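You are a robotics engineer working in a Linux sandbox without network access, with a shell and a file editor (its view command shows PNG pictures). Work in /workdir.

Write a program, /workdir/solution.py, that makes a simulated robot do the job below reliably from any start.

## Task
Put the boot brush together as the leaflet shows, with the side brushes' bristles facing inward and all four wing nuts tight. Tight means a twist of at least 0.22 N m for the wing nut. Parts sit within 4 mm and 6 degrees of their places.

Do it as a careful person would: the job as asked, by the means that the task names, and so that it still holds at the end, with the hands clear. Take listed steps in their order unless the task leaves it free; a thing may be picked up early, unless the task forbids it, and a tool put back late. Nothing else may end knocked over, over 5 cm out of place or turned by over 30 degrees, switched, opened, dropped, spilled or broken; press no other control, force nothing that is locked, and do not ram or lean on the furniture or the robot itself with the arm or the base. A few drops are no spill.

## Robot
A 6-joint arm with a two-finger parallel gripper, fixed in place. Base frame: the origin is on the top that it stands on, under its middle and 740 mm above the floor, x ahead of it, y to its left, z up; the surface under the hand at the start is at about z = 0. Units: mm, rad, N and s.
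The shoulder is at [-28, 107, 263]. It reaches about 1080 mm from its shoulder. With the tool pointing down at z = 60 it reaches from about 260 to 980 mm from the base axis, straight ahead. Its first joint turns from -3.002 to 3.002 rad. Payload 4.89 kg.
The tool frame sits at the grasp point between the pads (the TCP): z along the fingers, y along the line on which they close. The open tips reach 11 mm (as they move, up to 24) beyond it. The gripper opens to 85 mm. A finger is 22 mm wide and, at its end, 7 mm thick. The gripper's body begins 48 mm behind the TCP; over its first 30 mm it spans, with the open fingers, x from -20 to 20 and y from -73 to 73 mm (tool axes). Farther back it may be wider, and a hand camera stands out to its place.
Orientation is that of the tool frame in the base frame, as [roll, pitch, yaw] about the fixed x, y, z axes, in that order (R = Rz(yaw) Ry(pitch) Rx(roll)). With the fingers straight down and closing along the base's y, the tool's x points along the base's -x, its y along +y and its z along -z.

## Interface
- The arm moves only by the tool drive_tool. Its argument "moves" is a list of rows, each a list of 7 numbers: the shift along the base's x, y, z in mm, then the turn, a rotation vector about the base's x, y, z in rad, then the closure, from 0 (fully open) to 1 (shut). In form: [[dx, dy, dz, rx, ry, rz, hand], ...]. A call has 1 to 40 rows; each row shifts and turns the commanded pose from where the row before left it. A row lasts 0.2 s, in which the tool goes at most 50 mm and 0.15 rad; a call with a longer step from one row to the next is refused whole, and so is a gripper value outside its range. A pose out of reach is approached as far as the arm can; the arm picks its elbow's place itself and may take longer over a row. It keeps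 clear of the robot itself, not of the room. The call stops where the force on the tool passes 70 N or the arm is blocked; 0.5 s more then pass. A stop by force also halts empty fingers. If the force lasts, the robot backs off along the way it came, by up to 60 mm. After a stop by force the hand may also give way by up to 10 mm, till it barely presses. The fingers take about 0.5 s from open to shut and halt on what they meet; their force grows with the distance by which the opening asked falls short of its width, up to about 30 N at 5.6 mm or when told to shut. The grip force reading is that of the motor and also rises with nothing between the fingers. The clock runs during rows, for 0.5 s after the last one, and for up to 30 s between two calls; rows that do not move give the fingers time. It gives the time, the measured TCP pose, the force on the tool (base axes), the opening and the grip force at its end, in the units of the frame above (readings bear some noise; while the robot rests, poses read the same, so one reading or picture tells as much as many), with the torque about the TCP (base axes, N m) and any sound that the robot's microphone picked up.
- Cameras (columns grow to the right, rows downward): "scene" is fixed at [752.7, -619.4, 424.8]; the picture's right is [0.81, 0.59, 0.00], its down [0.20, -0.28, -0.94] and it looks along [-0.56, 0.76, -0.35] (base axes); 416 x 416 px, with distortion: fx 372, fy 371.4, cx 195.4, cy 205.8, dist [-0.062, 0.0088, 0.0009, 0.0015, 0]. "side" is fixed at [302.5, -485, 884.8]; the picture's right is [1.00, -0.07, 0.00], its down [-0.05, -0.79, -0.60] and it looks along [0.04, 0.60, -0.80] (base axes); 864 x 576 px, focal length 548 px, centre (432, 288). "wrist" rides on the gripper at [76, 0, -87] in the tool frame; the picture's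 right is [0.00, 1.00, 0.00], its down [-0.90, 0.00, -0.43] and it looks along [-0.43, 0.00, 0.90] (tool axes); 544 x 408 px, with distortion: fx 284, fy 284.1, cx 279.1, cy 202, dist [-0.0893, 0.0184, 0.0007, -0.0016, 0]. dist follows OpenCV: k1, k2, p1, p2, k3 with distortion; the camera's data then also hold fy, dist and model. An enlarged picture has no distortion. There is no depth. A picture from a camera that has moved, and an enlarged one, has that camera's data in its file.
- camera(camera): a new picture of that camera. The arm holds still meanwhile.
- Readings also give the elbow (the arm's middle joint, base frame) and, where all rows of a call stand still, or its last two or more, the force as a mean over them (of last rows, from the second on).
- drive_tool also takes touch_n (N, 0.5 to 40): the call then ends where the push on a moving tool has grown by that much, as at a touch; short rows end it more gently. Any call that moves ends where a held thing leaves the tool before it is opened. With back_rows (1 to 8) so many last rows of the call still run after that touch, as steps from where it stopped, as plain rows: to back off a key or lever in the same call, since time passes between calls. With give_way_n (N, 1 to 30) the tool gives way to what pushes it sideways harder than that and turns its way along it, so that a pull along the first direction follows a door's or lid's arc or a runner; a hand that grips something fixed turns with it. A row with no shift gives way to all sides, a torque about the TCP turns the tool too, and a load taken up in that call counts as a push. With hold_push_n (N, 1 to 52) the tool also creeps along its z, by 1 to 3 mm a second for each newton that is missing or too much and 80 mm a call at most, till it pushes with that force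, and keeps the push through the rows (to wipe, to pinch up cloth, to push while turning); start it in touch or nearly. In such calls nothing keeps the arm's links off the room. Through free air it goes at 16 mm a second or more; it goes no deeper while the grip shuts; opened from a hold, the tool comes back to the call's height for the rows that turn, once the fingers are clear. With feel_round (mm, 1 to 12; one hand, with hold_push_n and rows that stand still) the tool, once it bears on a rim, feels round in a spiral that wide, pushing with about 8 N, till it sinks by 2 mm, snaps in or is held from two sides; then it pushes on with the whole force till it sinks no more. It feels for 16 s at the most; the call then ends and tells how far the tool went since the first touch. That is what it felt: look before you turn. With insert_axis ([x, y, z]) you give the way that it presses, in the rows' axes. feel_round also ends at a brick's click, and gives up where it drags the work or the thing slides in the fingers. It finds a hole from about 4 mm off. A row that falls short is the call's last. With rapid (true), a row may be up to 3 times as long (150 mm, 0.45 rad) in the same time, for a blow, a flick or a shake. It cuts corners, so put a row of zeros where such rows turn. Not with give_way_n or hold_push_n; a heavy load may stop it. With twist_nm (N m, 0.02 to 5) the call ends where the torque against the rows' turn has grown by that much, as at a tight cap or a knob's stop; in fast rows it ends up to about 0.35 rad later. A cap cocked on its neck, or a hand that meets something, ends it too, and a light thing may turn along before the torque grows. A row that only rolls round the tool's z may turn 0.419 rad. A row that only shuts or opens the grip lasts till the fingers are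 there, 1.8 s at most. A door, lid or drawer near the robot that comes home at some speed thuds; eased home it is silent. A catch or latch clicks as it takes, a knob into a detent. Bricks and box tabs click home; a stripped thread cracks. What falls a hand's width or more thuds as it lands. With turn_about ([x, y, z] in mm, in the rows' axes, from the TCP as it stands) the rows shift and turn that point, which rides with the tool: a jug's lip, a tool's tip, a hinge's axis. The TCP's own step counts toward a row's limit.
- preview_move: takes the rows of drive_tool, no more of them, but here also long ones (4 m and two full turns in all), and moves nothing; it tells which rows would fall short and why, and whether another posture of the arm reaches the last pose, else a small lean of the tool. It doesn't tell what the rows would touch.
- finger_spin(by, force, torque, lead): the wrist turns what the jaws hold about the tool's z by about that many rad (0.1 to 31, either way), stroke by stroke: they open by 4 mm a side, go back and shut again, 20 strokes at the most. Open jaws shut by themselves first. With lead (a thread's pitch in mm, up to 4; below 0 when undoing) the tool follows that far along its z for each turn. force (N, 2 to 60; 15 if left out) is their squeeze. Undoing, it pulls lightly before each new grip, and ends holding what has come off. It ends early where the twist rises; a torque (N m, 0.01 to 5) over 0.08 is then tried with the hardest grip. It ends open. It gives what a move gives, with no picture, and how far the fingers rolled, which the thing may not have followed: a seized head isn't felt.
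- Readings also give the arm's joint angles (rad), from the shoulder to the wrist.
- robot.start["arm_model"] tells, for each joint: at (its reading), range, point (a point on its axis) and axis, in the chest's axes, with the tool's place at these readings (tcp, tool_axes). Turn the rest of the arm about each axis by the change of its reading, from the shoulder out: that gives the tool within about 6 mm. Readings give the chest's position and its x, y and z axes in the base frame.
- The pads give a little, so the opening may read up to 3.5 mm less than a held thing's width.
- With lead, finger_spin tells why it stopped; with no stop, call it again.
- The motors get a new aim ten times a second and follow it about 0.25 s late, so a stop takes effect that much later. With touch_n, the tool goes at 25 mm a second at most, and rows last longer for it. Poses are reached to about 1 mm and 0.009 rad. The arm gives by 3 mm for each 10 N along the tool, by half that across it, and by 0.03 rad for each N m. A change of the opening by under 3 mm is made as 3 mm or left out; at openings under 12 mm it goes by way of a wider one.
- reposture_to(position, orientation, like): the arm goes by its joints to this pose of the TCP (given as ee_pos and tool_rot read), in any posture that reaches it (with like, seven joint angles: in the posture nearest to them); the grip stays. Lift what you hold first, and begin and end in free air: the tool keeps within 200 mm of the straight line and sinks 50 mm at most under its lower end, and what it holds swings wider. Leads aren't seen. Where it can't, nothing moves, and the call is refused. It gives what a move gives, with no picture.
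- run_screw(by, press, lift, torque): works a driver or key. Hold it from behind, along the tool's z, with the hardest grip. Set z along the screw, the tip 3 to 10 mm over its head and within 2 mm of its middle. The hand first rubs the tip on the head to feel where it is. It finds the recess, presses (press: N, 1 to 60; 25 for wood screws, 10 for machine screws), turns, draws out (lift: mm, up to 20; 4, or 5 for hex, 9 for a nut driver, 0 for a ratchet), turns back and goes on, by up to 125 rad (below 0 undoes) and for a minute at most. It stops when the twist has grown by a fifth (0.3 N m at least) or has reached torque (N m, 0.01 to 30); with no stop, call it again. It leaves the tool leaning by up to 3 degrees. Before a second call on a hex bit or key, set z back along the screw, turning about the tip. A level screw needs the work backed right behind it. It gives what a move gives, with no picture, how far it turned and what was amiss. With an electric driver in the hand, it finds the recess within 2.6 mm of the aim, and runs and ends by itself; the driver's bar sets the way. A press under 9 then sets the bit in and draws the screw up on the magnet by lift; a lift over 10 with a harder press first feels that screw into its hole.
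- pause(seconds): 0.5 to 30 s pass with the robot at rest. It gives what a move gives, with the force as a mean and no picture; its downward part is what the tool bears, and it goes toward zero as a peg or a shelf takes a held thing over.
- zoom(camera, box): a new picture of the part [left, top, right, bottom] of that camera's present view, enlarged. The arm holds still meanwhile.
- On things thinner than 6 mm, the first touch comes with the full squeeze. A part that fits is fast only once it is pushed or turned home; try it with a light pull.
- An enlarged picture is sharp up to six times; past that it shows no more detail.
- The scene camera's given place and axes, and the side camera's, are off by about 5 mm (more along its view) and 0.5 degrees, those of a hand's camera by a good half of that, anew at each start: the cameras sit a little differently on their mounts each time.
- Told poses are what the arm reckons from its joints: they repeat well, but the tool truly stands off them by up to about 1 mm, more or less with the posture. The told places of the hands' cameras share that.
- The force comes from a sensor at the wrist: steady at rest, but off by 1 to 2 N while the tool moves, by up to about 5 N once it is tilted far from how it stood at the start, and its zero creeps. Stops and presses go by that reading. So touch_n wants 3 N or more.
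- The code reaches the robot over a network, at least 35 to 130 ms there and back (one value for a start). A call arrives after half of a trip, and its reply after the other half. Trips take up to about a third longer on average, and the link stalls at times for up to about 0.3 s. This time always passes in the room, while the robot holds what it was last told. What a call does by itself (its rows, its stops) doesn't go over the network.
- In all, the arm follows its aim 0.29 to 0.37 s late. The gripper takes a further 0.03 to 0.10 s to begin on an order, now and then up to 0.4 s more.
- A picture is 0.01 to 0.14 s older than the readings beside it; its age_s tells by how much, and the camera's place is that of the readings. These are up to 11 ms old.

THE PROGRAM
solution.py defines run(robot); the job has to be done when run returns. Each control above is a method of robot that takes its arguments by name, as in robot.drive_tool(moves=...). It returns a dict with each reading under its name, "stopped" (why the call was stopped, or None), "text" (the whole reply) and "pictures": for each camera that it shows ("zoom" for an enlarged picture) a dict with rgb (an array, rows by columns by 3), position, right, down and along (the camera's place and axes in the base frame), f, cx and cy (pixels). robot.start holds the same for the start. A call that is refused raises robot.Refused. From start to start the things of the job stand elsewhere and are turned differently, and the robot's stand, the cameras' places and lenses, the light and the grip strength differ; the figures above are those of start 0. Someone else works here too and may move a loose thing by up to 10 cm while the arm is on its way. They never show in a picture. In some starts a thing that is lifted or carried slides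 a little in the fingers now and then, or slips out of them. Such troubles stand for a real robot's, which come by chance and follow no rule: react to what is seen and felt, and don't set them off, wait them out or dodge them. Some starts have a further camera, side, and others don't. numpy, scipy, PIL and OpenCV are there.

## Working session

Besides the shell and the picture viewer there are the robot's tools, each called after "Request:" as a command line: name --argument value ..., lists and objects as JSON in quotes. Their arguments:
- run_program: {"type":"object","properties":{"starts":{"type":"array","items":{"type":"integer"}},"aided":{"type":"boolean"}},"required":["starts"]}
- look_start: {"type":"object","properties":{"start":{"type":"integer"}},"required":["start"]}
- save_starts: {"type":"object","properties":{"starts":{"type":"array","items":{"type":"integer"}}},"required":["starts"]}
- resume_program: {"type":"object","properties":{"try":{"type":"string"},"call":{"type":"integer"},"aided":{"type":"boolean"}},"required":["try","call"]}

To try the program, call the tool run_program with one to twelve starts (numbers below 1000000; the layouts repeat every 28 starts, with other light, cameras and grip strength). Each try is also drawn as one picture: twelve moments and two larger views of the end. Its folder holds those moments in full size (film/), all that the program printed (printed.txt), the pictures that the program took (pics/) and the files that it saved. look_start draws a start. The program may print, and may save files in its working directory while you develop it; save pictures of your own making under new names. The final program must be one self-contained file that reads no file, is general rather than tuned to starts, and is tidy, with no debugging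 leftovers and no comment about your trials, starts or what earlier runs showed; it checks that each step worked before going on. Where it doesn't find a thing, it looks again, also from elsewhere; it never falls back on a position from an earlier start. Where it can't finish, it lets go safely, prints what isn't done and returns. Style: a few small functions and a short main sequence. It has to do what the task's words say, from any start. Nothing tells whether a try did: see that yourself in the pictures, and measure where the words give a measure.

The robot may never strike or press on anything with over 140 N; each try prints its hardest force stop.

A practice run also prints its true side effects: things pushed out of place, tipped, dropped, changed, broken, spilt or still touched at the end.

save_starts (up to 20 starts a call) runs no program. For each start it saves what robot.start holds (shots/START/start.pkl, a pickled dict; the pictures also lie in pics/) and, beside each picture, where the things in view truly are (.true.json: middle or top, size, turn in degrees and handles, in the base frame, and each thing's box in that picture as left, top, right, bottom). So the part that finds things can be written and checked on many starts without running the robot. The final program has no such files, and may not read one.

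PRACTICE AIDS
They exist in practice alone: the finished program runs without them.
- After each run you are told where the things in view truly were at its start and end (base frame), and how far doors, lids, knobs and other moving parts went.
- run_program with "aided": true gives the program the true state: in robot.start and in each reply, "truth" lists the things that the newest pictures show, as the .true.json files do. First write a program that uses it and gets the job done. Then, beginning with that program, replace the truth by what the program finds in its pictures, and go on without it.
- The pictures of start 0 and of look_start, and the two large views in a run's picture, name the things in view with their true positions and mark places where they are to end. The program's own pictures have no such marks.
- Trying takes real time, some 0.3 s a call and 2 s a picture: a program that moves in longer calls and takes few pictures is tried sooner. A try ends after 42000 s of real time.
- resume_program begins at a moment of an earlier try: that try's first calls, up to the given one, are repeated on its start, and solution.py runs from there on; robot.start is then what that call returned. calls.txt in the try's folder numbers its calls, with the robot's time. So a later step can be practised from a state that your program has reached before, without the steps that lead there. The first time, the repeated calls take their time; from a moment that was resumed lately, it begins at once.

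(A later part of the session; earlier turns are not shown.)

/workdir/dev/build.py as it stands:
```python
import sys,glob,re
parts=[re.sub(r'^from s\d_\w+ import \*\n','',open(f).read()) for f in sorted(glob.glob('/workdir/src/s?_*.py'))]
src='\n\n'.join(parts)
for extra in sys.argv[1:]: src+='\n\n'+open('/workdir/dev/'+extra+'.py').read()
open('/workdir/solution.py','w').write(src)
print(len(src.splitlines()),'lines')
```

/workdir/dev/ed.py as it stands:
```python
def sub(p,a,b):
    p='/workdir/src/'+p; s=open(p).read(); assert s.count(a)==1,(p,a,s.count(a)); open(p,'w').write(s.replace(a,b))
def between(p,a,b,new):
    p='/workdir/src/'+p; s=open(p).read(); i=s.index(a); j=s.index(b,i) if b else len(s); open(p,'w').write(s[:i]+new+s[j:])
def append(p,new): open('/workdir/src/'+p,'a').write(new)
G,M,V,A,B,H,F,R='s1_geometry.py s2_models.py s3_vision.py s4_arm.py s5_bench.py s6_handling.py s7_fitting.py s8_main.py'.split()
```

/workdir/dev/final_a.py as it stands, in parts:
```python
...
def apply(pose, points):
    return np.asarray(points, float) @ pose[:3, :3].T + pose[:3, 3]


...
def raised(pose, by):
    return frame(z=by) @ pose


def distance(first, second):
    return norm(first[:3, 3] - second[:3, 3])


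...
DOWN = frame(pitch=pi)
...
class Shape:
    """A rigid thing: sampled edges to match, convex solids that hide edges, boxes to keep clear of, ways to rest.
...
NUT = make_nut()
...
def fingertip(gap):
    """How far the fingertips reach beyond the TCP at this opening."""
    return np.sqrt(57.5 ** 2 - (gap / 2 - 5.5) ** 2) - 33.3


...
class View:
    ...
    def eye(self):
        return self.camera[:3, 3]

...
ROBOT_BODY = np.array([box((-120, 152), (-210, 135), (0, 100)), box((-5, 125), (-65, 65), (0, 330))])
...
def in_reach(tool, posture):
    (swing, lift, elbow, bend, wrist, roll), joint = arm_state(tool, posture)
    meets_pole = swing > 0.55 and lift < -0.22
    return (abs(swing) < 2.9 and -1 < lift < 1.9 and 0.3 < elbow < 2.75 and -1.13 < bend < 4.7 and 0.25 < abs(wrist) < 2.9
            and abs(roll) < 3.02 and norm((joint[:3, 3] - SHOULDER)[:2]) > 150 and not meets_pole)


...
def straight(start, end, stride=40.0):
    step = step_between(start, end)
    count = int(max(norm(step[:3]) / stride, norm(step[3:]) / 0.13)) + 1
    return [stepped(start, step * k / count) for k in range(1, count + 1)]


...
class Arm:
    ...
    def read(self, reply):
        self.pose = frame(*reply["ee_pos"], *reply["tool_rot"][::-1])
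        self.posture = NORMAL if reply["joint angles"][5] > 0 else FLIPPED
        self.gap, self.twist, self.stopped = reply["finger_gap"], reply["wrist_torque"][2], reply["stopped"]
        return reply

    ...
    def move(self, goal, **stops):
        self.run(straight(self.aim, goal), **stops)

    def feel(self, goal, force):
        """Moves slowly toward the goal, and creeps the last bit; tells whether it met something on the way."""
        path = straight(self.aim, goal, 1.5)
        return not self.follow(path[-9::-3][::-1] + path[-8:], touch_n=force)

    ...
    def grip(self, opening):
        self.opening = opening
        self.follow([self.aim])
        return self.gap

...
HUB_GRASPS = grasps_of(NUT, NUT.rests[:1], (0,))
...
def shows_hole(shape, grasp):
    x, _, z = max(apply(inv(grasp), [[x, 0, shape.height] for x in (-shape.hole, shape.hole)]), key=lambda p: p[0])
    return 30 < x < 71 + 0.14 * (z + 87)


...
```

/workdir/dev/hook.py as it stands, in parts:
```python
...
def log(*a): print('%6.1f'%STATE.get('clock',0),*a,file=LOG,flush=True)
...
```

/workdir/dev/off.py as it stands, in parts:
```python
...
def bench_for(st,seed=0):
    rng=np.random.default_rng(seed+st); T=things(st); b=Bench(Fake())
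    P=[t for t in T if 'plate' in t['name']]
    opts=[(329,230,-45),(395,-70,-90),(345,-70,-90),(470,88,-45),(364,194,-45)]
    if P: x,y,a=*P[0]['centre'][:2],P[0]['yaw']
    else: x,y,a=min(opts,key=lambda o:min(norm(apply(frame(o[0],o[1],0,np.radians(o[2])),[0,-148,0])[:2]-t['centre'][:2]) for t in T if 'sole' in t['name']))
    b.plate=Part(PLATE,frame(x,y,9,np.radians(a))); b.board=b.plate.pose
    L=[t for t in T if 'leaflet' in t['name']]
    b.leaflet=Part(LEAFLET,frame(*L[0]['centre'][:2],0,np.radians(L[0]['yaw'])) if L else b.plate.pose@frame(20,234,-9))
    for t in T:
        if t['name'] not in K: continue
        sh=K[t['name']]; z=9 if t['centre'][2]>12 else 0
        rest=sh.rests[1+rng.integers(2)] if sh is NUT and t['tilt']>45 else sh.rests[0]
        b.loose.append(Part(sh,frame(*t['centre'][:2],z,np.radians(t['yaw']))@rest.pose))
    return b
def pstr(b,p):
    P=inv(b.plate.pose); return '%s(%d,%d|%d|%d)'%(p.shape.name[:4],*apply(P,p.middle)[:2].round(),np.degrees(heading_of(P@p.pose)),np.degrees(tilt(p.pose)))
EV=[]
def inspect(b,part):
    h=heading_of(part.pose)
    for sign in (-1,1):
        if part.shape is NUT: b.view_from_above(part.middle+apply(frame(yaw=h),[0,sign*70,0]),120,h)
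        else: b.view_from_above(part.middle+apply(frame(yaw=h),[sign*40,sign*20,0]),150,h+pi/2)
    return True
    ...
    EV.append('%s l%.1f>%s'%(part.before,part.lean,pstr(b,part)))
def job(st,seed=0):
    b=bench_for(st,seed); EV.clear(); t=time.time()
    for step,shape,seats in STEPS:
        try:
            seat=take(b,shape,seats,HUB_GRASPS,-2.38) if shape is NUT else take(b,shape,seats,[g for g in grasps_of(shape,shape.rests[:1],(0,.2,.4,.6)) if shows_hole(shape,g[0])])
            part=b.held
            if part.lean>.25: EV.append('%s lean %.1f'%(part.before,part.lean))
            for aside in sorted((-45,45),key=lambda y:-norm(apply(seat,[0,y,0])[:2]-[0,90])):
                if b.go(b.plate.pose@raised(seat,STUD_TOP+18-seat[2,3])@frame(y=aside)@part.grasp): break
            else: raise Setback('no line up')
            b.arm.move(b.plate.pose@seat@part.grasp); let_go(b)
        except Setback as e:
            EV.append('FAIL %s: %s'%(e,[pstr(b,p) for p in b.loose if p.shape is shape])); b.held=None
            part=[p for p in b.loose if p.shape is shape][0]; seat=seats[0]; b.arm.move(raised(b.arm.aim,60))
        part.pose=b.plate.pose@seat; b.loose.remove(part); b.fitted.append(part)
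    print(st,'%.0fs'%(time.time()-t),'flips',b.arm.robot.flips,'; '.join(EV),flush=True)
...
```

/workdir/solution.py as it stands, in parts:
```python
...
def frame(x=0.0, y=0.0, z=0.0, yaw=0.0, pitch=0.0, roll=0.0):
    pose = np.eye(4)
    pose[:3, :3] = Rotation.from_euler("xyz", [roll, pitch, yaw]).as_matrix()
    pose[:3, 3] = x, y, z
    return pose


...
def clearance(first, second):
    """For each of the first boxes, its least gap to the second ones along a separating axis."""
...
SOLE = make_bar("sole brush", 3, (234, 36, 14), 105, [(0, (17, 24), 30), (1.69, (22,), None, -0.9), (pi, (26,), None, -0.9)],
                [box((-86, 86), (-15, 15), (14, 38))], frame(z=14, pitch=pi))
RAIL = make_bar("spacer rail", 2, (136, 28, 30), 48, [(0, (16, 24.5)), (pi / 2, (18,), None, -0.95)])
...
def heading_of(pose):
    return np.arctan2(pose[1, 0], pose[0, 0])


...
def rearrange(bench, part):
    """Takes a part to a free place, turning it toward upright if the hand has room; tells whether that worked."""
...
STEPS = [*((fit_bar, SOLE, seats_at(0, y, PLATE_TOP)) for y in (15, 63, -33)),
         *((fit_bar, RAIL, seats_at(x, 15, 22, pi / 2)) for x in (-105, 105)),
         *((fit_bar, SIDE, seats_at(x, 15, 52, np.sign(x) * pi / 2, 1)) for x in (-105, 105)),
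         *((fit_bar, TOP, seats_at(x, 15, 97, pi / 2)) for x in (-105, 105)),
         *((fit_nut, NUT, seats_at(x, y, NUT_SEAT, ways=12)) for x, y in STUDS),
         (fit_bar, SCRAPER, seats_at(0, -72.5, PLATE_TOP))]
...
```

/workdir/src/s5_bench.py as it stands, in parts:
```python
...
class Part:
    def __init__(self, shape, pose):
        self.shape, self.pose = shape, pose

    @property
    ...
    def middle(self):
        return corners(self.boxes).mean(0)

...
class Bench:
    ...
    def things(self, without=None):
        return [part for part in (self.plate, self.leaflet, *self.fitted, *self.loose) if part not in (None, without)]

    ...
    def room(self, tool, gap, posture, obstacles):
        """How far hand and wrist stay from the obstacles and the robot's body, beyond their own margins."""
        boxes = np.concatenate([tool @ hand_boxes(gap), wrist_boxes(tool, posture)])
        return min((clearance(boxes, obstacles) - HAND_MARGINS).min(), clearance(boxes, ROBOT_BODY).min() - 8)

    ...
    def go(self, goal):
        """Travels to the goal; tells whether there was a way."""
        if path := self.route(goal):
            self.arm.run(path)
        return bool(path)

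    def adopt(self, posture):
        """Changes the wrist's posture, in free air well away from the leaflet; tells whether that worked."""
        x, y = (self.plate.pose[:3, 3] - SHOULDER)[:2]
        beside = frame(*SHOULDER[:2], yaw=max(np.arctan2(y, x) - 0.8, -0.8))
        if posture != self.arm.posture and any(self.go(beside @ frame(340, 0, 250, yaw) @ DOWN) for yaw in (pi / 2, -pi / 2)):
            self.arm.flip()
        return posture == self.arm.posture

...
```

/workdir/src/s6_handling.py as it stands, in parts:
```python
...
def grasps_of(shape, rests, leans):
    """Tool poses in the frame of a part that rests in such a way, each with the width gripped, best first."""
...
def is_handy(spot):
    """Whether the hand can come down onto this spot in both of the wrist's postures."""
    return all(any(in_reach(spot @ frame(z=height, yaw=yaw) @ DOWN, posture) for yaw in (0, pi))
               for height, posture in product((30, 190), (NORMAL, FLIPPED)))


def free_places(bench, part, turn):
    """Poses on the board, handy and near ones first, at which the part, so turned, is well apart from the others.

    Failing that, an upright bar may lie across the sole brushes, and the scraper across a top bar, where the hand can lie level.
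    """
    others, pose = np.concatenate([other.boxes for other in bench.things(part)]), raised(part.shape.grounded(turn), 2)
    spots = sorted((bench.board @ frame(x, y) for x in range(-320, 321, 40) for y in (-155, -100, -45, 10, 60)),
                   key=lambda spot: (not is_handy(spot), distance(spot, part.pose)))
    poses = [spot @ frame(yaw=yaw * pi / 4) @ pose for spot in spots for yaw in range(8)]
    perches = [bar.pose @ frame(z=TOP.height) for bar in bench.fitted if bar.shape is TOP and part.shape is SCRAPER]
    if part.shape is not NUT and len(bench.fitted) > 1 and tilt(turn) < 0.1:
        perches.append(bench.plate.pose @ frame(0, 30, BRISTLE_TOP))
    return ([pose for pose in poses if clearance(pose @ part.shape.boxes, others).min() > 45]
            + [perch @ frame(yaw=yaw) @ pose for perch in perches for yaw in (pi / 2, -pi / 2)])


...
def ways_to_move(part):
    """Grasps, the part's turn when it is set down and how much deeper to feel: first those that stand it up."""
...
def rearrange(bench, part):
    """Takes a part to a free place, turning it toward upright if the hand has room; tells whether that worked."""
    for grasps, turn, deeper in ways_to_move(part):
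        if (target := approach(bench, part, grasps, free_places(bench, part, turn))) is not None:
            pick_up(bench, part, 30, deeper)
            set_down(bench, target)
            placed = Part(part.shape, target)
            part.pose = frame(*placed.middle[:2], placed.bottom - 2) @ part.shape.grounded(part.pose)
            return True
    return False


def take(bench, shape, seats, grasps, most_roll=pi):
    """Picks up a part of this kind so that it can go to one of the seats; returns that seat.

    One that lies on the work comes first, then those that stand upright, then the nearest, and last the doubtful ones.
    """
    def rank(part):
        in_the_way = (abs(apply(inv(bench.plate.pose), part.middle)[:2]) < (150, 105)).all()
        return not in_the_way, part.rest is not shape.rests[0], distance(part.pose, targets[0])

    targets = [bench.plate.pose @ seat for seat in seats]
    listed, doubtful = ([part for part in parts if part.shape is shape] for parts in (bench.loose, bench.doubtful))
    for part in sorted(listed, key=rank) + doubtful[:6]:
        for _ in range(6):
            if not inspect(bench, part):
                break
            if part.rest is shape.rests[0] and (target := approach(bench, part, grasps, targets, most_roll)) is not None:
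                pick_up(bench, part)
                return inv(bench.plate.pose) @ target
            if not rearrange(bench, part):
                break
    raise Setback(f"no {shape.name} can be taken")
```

Request:
run_program --starts '[146,140,143,151,152,153,155]'

```text
start 146: the program ran to its end; ended at 1674 s after 1135 calls; force stops 0; side effects: none; picture: runs/027_start146/film.png
truly, at the start (base frame, mm): mud scraper bar middle [239.0, -393.0, 29.0], turned 88.0 degrees; sole brush middle [247.0, -70.0, 28.0], turned -90.0 degrees; sole brush middle [233.0, 175.0, 28.0], turned -90.0 degrees; sole brush middle [152.0, -311.0, 24.0], turned -67.0 degrees; spacer rail middle [425.0, 120.0, 24.0], turned -90.0 degrees; side brush middle [425.0, 200.0, 32.0], turned -90.0 degrees; top bar middle [425.0, 280.0, 15.0], turned -90.0 degrees; spacer rail middle [425.0, -260.0, 24.0], turned -90.0 degrees; side brush middle [520.0, -328.0, 31.0], turned 84.0 degrees; top bar middle [458.0, -428.0, 15.0], turned -99.0 degrees; wing nut middle [290.0, 306.0, 18.0], turned 122.0 degrees; wing nut middle [319.0, 246.0, 18.0], turned 175.0 degrees; wing nut middle [281.0, 176.0, 18.0], turned -87.0 degrees; wing nut middle [305.0, 120.0, 19.0], turned 0.0 degrees; boot brush leaflet middle [625.0, -70.0, 133.0], turned -90.0 degrees; folded green t-shirt middle [877.0, 193.0, 36.0], turned 91.0 degrees
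truly, at the end (base frame, mm): mud scraper bar middle [322.0, -71.0, 37.0], turned -90.0 degrees; sole brush middle [410.0, -70.0, 36.0], turned 90.0 degrees; sole brush middle [457.0, -70.0, 36.0], turned -90.0 degrees; sole brush middle [361.0, -70.0, 36.0], turned 90.0 degrees; spacer rail middle [410.0, 35.0, 46.0], turned -90.0 degrees; side brush middle [409.0, 20.0, 83.0], turned -90.0 degrees; top bar middle [409.0, 35.0, 112.0], turned -90.0 degrees; spacer rail middle [410.0, -175.0, 46.0], turned -90.0 degrees; side brush middle [410.0, -160.0, 83.0], turned 90.0 degrees; top bar middle [410.0, -175.0, 112.0], turned -90.0 degrees; wing nut middle [457.0, -175.0, 128.0], turned 147.0 degrees; wing nut middle [361.0, -175.0, 128.0], turned 118.0 degrees; wing nut middle [457.0, 35.0, 128.0], turned -6.0 degrees; wing nut middle [361.0, 35.0, 128.0], turned -31.0 degrees; boot brush plate middle [394.0, -70.0, 67.0], turned -90.0 degrees; blue work board middle [354.0, -70.0, 5.0], turned -90.0 degrees
Setback: a move ended early (stopped in row 2: the held thing left the tool; the commanded pose is now the measured one)
The boot brush is assembled.

start 140: the program ran to its end; ended at 1414 s after 991 calls; force stops 0; side effects: none; picture: runs/027_start140/film.png
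truly, at the start (base frame, mm): mud scraper bar middle [456.0, -25.0, 29.0], turned -45.0 degrees; sole brush middle [224.0, 125.0, 28.0], turned -45.0 degrees; sole brush middle [41.0, 288.0, 28.0], turned -45.0 degrees; sole brush middle [387.0, -139.0, 26.0], turned -90.0 degrees; spacer rail middle [216.0, 385.0, 24.0], turned -45.0 degrees; side brush middle [159.0, 442.0, 32.0], turned -45.0 degrees; top bar middle [160.0, 529.0, 15.0], turned -46.0 degrees; spacer rail middle [484.0, 117.0, 24.0], turned -45.0 degrees; side brush middle [541.0, 60.0, 32.0], turned 135.0 degrees; top bar middle [610.0, -28.0, 15.0], turned -44.0 degrees; wing nut middle [14.0, 417.0, 19.0], turned 45.0 degrees; wing nut middle [53.0, 378.0, 19.0], turned 45.0 degrees; wing nut middle [92.0, 339.0, 19.0], turned 45.0 degrees; wing nut middle [131.0, 301.0, 19.0], turned 45.0 degrees; boot brush leaflet middle [508.0, 380.0, 133.0], turned -44.0 degrees; boot brush plate middle [329.0, 230.0, 67.0], turned -45.0 degrees
truly, at the end (base frame, mm): mud scraper bar middle [278.0, 178.0, 37.0], turned 135.0 degrees; sole brush middle [339.0, 241.0, 36.0], turned 135.0 degrees; sole brush middle [373.0, 274.0, 36.0], turned -45.0 degrees; sole brush middle [305.0, 207.0, 36.0], turned 135.0 degrees; spacer rail middle [264.0, 314.0, 46.0], turned -45.0 degrees; side brush middle [275.0, 303.0, 83.0], turned -45.0 degrees; top bar middle [265.0, 314.0, 112.0], turned -45.0 degrees; spacer rail middle [414.0, 167.0, 46.0], turned -45.0 degrees; side brush middle [403.0, 177.0, 83.0], turned 135.0 degrees; top bar middle [414.0, 166.0, 112.0], turned -45.0 degrees; wing nut middle [447.0, 200.0, 128.0], turned -168.0 degrees; wing nut middle [379.0, 132.0, 128.0], turned -169.0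 degrees; wing nut middle [299.0, 348.0, 128.0], turned -136.0 degrees; wing nut middle [231.0, 281.0, 128.0], turned 42.0 degrees; boot brush plate middle [328.0, 230.0, 67.0], turned -45.0 degrees; blue work board middle [300.0, 201.0, 5.0], turned -45.0 degrees
Setback: the wing nut has moved
The boot brush is assembled.

start 143: the program ran to its end; ended at 1310 s after 883 calls; force stops 0; side effects: none; picture: runs/027_start143/film.png
truly, at the start (base frame, mm): mud scraper bar middle [456.0, -25.0, 29.0], turned -45.0 degrees; sole brush middle [224.0, 125.0, 28.0], turned -45.0 degrees; sole brush middle [41.0, 288.0, 28.0], turned -45.0 degrees; sole brush middle [343.0, -113.0, 26.0], turned -167.0 degrees; spacer rail middle [216.0, 385.0, 24.0], turned -45.0 degrees; side brush middle [159.0, 442.0, 32.0], turned -45.0 degrees; top bar middle [103.0, 498.0, 15.0], turned -45.0 degrees; spacer rail middle [484.0, 117.0, 24.0], turned -45.0 degrees; side brush middle [541.0, 60.0, 32.0], turned 135.0 degrees; top bar middle [598.0, 3.0, 15.0], turned -45.0 degrees; wing nut middle [2.0, 408.0, 18.0], turned -43.0 degrees; wing nut middle [53.0, 378.0, 19.0], turned 45.0 degrees; wing nut middle [92.0, 339.0, 19.0], turned 45.0 degrees; wing nut middle [131.0, 300.0, 19.0], turned 45.0 degrees
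truly, at the end (base frame, mm): mud scraper bar middle [277.0, 178.0, 37.0], turned -45.0 degrees; sole brush middle [339.0, 241.0, 36.0], turned -45.0 degrees; sole brush middle [372.0, 274.0, 36.0], turned 135.0 degrees; sole brush middle [305.0, 207.0, 36.0], turned 135.0 degrees; spacer rail middle [264.0, 314.0, 46.0], turned -45.0 degrees; side brush middle [275.0, 303.0, 83.0], turned -45.0 degrees; top bar middle [265.0, 315.0, 112.0], turned -45.0 degrees; spacer rail middle [413.0, 166.0, 46.0], turned -45.0 degrees; side brush middle [403.0, 177.0, 83.0], turned 135.0 degrees; top bar middle [414.0, 167.0, 112.0], turned -45.0 degrees; wing nut middle [447.0, 200.0, 128.0], turned -169.0 degrees; wing nut middle [379.0, 132.0, 128.0], turned -167.0 degrees; wing nut middle [298.0, 349.0, 128.0], turned -171.0 degrees; wing nut middle [231.0, 281.0, 128.0], turned 42.0 degrees; boot brush plate middle [328.0, 230.0, 67.0], turned -45.0 degrees; blue work board middle [300.0, 201.0, 5.0], turned -45.0 degrees
The boot brush is assembled.

start 151: the program ran to its end; ended at 1559 s after 1037 calls; force stops 0; side effects: none; picture: runs/027_start151/film.png
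truly, at the start (base frame, mm): mud scraper bar middle [456.0, -25.0, 29.0], turned -45.0 degrees; sole brush middle [224.0, 125.0, 28.0], turned -45.0 degrees; sole brush middle [41.0, 288.0, 28.0], turned -45.0 degrees; sole brush middle [385.0, -109.0, 27.0], turned -55.0 degrees; spacer rail middle [204.0, 378.0, 24.0], turned 137.0 degrees; side brush middle [159.0, 442.0, 32.0], turned -45.0 degrees; top bar middle [103.0, 498.0, 15.0], turned -45.0 degrees; spacer rail middle [484.0, 129.0, 24.0], turned -40.0 degrees; side brush middle [541.0, 60.0, 32.0], turned 135.0 degrees; top bar middle [617.0, 13.0, 15.0], turned 152.0 degrees; wing nut middle [-62.0, 316.0, 8.0], turned -111.0 degrees; wing nut middle [42.0, 419.0, 18.0], turned -37.0 degrees; wing nut middle [92.0, 339.0, 19.0], turned 45.0 degrees; wing nut middle [131.0, 300.0, 19.0], turned 45.0 degrees; boot brush leaflet middle [491.0, 392.0, 133.0], turned -45.0 degrees; small yellow t-shirt middle [702.0, 519.0, 22.0], its own corners (two of the hem, then the upper outer ends) [[721.0, 571.0, 3.0], [704.0, 511.0, 2.0], [636.0, 539.0, 1.0], [815.0, 468.0, 1.0]], the middle of its top edge [695.0, 461.0, 2.0], 22% lying open
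truly, at the end (base frame, mm): mud scraper bar middle [278.0, 178.0, 37.0], turned 135.0 degrees; sole brush middle [339.0, 241.0, 36.0], turned -45.0 degrees; sole brush middle [373.0, 275.0, 36.0], turned 135.0 degrees; sole brush middle [306.0, 206.0, 36.0], turned 135.0 degrees; spacer rail middle [264.0, 314.0, 46.0], turned 135.0 degrees; side brush middle [275.0, 303.0, 83.0], turned -45.0 degrees; top bar middle [265.0, 315.0, 112.0], turned -45.0 degrees; spacer rail middle [414.0, 166.0, 46.0], turned -45.0 degrees; side brush middle [402.0, 175.0, 83.0], turned 135.0 degrees; top bar middle [414.0, 166.0, 112.0], turned 135.0 degrees; wing nut middle [447.0, 200.0, 128.0], turned -164.0 degrees; wing nut middle [379.0, 132.0, 128.0], turned -162.0 degrees; wing nut middle [299.0, 348.0, 128.0], turned -139.0 degrees; wing nut middle [231.0, 280.0, 128.0], turned 44.0 degrees; boot brush plate middle [329.0, 229.0, 67.0], turned -45.0 degrees; blue work board middle [300.0, 201.0, 5.0], turned -45.0 degrees
Setback: a move ended early (stopped in row 2: the held thing left the tool; the commanded pose is now the measured one)
The boot brush is assembled.

start 152: the program ran to its end; ended at 4147 s after 2702 calls; force stops 0; side effects: none; picture: runs/027_start152/film.png
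truly, at the start (base frame, mm): mud scraper bar middle [456.0, -25.0, 29.0], turned -45.0 degrees; sole brush middle [224.0, 125.0, 28.0], turned -45.0 degrees; sole brush middle [41.0, 288.0, 28.0], turned -45.0 degrees; sole brush middle [337.0, -137.0, 25.0], turned -128.0 degrees; spacer rail middle [216.0, 385.0, 24.0], turned -45.0 degrees; side brush middle [159.0, 442.0, 32.0], turned -45.0 degrees; top bar middle [103.0, 498.0, 15.0], turned -45.0 degrees; spacer rail middle [484.0, 117.0, 24.0], turned -45.0 degrees; side brush middle [541.0, 60.0, 32.0], turned 135.0 degrees; top bar middle [598.0, 3.0, 15.0], turned -45.0 degrees; wing nut middle [-67.0, 323.0, 9.0], turned 24.0 degrees; wing nut middle [26.0, 387.0, 18.0], turned -113.0 degrees; wing nut middle [92.0, 339.0, 19.0], turned 45.0 degrees; wing nut middle [148.0, 288.0, 18.0], turned 17.0 degrees; boot brush leaflet middle [513.0, 379.0, 133.0], turned -46.0 degrees; boot brush plate middle [329.0, 230.0, 67.0], turned -45.0 degrees
truly, at the end (base frame, mm): mud scraper bar middle [278.0, 178.0, 37.0], turned 135.0 degrees; sole brush middle [339.0, 240.0, 36.0], turned 135.0 degrees; sole brush middle [373.0, 275.0, 36.0], turned 135.0 degrees; sole brush middle [305.0, 206.0, 36.0], turned 135.0 degrees; spacer rail middle [265.0, 315.0, 46.0], turned -45.0 degrees; side brush middle [275.0, 304.0, 83.0], turned -45.0 degrees; top bar middle [264.0, 315.0, 112.0], turned -45.0 degrees; spacer rail middle [413.0, 167.0, 46.0], turned -45.0 degrees; side brush middle [403.0, 177.0, 83.0], turned 135.0 degrees; top bar middle [414.0, 166.0, 112.0], turned -45.0 degrees; wing nut middle [379.0, 132.0, 128.0], turned -172.0 degrees; wing nut middle [299.0, 348.0, 128.0], turned -163.0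 degrees; wing nut middle [231.0, 280.0, 128.0], turned -136.0 degrees; wing nut middle [447.0, 200.0, 128.0], turned -174.0 degrees; boot brush plate middle [328.0, 229.0, 67.0], turned -45.0 degrees; blue work board middle [300.0, 201.0, 5.0], turned -45.0 degrees
Setback: a move ended early (stopped in row 2: the held thing left the tool; the commanded pose is now the measured one)
Setback: a move ended early (stopped in row 2: the held thing left the tool; the commanded pose is now the measured one)
Setback: a move ended early (stopped in row 4: the held thing left the tool; the commanded pose is now the measured one)
Setback: a move ended early (out of reach)
Setback: no wing nut can be taken
Setback: no wing nut can be taken
Setback: a move ended early (stopped in row 2: the held thing left the tool; the commanded pose is now the measured one)
The boot brush is assembled.

start 153: the program ran to its end; ended at 1343 s after 998 calls; force stops 0; side effects: none; picture: runs/027_start153/film.png
truly, at the start (base frame, mm): mud scraper bar middle [305.0, -340.0, 29.0], turned -90.0 degrees; sole brush middle [247.0, -70.0, 28.0], turned -90.0 degrees; sole brush middle [233.0, 175.0, 28.0], turned -90.0 degrees; sole brush middle [198.0, -347.0, 28.0], turned 63.0 degrees; spacer rail middle [416.0, 120.0, 24.0], turned -87.0 degrees; side brush middle [432.0, 190.0, 32.0], turned 82.0 degrees; top bar middle [425.0, 280.0, 15.0], turned -90.0 degrees; spacer rail middle [402.0, -260.0, 24.0], turned 101.0 degrees; side brush middle [425.0, -340.0, 32.0], turned 90.0 degrees; top bar middle [425.0, -420.0, 15.0], turned -90.0 degrees; wing nut middle [305.0, 285.0, 19.0], turned 0.0 degrees; wing nut middle [305.0, 230.0, 19.0], turned 0.0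 degrees; wing nut middle [307.0, 162.0, 18.0], turned -145.0 degrees; wing nut middle [305.0, 120.0, 19.0], turned 0.0 degrees; boot brush plate middle [395.0, -70.0, 67.0], turned -90.0 degrees; blue work board middle [355.0, -70.0, 5.0], turned -90.0 degrees
truly, at the end (base frame, mm): mud scraper bar middle [322.0, -69.0, 37.0], turned 90.0 degrees; sole brush middle [410.0, -70.0, 36.0], turned -90.0 degrees; sole brush middle [458.0, -70.0, 36.0], turned -90.0 degrees; sole brush middle [362.0, -70.0, 36.0], turned -90.0 degrees; spacer rail middle [409.0, 35.0, 46.0], turned -90.0 degrees; side brush middle [410.0, 20.0, 83.0], turned -90.0 degrees; top bar middle [410.0, 36.0, 112.0], turned -90.0 degrees; spacer rail middle [410.0, -175.0, 46.0], turned 90.0 degrees; side brush middle [409.0, -160.0, 83.0], turned 90.0 degrees; top bar middle [409.0, -175.0, 112.0], turned -90.0 degrees; wing nut middle [362.0, -175.0, 128.0], turned -61.0 degrees; wing nut middle [458.0, 35.0, 128.0], turned 5.0 degrees; wing nut middle [458.0, -175.0, 128.0], turned 143.0 degrees; wing nut middle [362.0, 35.0, 128.0], turned -34.0 degrees; boot brush plate middle [395.0, -70.0, 67.0], turned -90.0 degrees; blue work board middle [354.0, -70.0, 5.0], turned -90.0 degrees
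The boot brush is assembled.

start 155: the program ran to its end; ended at 1164 s after 641 calls; force stops 0; side effects: none; picture: runs/027_start155/film.png
truly, at the start (base frame, mm): mud scraper bar middle [456.0, -25.0, 29.0], turned -45.0 degrees; sole brush middle [224.0, 125.0, 28.0], turned -45.0 degrees; sole brush middle [41.0, 288.0, 28.0], turned -45.0 degrees; sole brush middle [372.0, -133.0, 26.0], turned -179.0 degrees; spacer rail middle [216.0, 385.0, 24.0], turned -45.0 degrees; side brush middle [159.0, 442.0, 32.0], turned -45.0 degrees; top bar middle [143.0, 553.0, 15.0], turned 119.0 degrees; spacer rail middle [484.0, 117.0, 24.0], turned -45.0 degrees; side brush middle [607.0, 91.0, 32.0], turned 136.0 degrees; top bar middle [598.0, 3.0, 15.0], turned -45.0 degrees; wing nut middle [-5.0, 397.0, 18.0], turned 137.0 degrees; wing nut middle [53.0, 378.0, 19.0], turned 45.0 degrees; wing nut middle [92.0, 339.0, 19.0], turned 45.0 degrees; wing nut middle [129.0, 275.0, 18.0], turned -168.0 degrees; boot brush leaflet middle [491.0, 392.0, 133.0], turned -45.0 degrees; boot brush plate middle [329.0, 230.0, 67.0], turned -45.0 degrees
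truly, at the end (base frame, mm): mud scraper bar middle [456.0, -25.0, 29.0], turned -45.0 degrees; sole brush middle [340.0, 241.0, 36.0], turned -45.0 degrees; sole brush middle [374.0, 275.0, 36.0], turned 135.0 degrees; sole brush middle [306.0, 206.0, 36.0], turned 135.0 degrees; spacer rail middle [196.0, 408.0, 24.0], turned -46.0 degrees; side brush middle [159.0, 442.0, 32.0], turned -45.0 degrees; top bar middle [143.0, 553.0, 15.0], turned 119.0 degrees; spacer rail middle [266.0, 315.0, 46.0], turned -45.0 degrees; side brush middle [607.0, 91.0, 32.0], turned 136.0 degrees; top bar middle [598.0, 3.0, 15.0], turned -45.0 degrees; wing nut middle [-3.0, 395.0, 17.0], turned 137.0 degrees; wing nut middle [53.0, 378.0, 19.0], turned 45.0 degrees; wing nut middle [92.0, 339.0, 19.0], turned 45.0 degrees; wing nut middle [132.0, 276.0, 17.0], turned -169.0 degrees; boot brush plate middle [329.0, 230.0, 67.0], turned -45.0 degrees; blue work board middle [301.0, 201.0, 5.0], turned -45.0 degrees
Setback: the fingers met something beside the spacer rail
Setback: no spacer rail can be taken
Setback: no spacer rail can be taken
Setback: no spacer rail can be taken
Setback: no spacer rail can be taken
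Setback: no spacer rail can be taken
Setback: no spacer rail can be taken
Setback: no spacer rail can be taken
Not done; still to be fitted: spacer rail, side brush, side brush, top bar, top bar, wing nut, wing nut, wing nut, wing nut, mud scraper bar.
```

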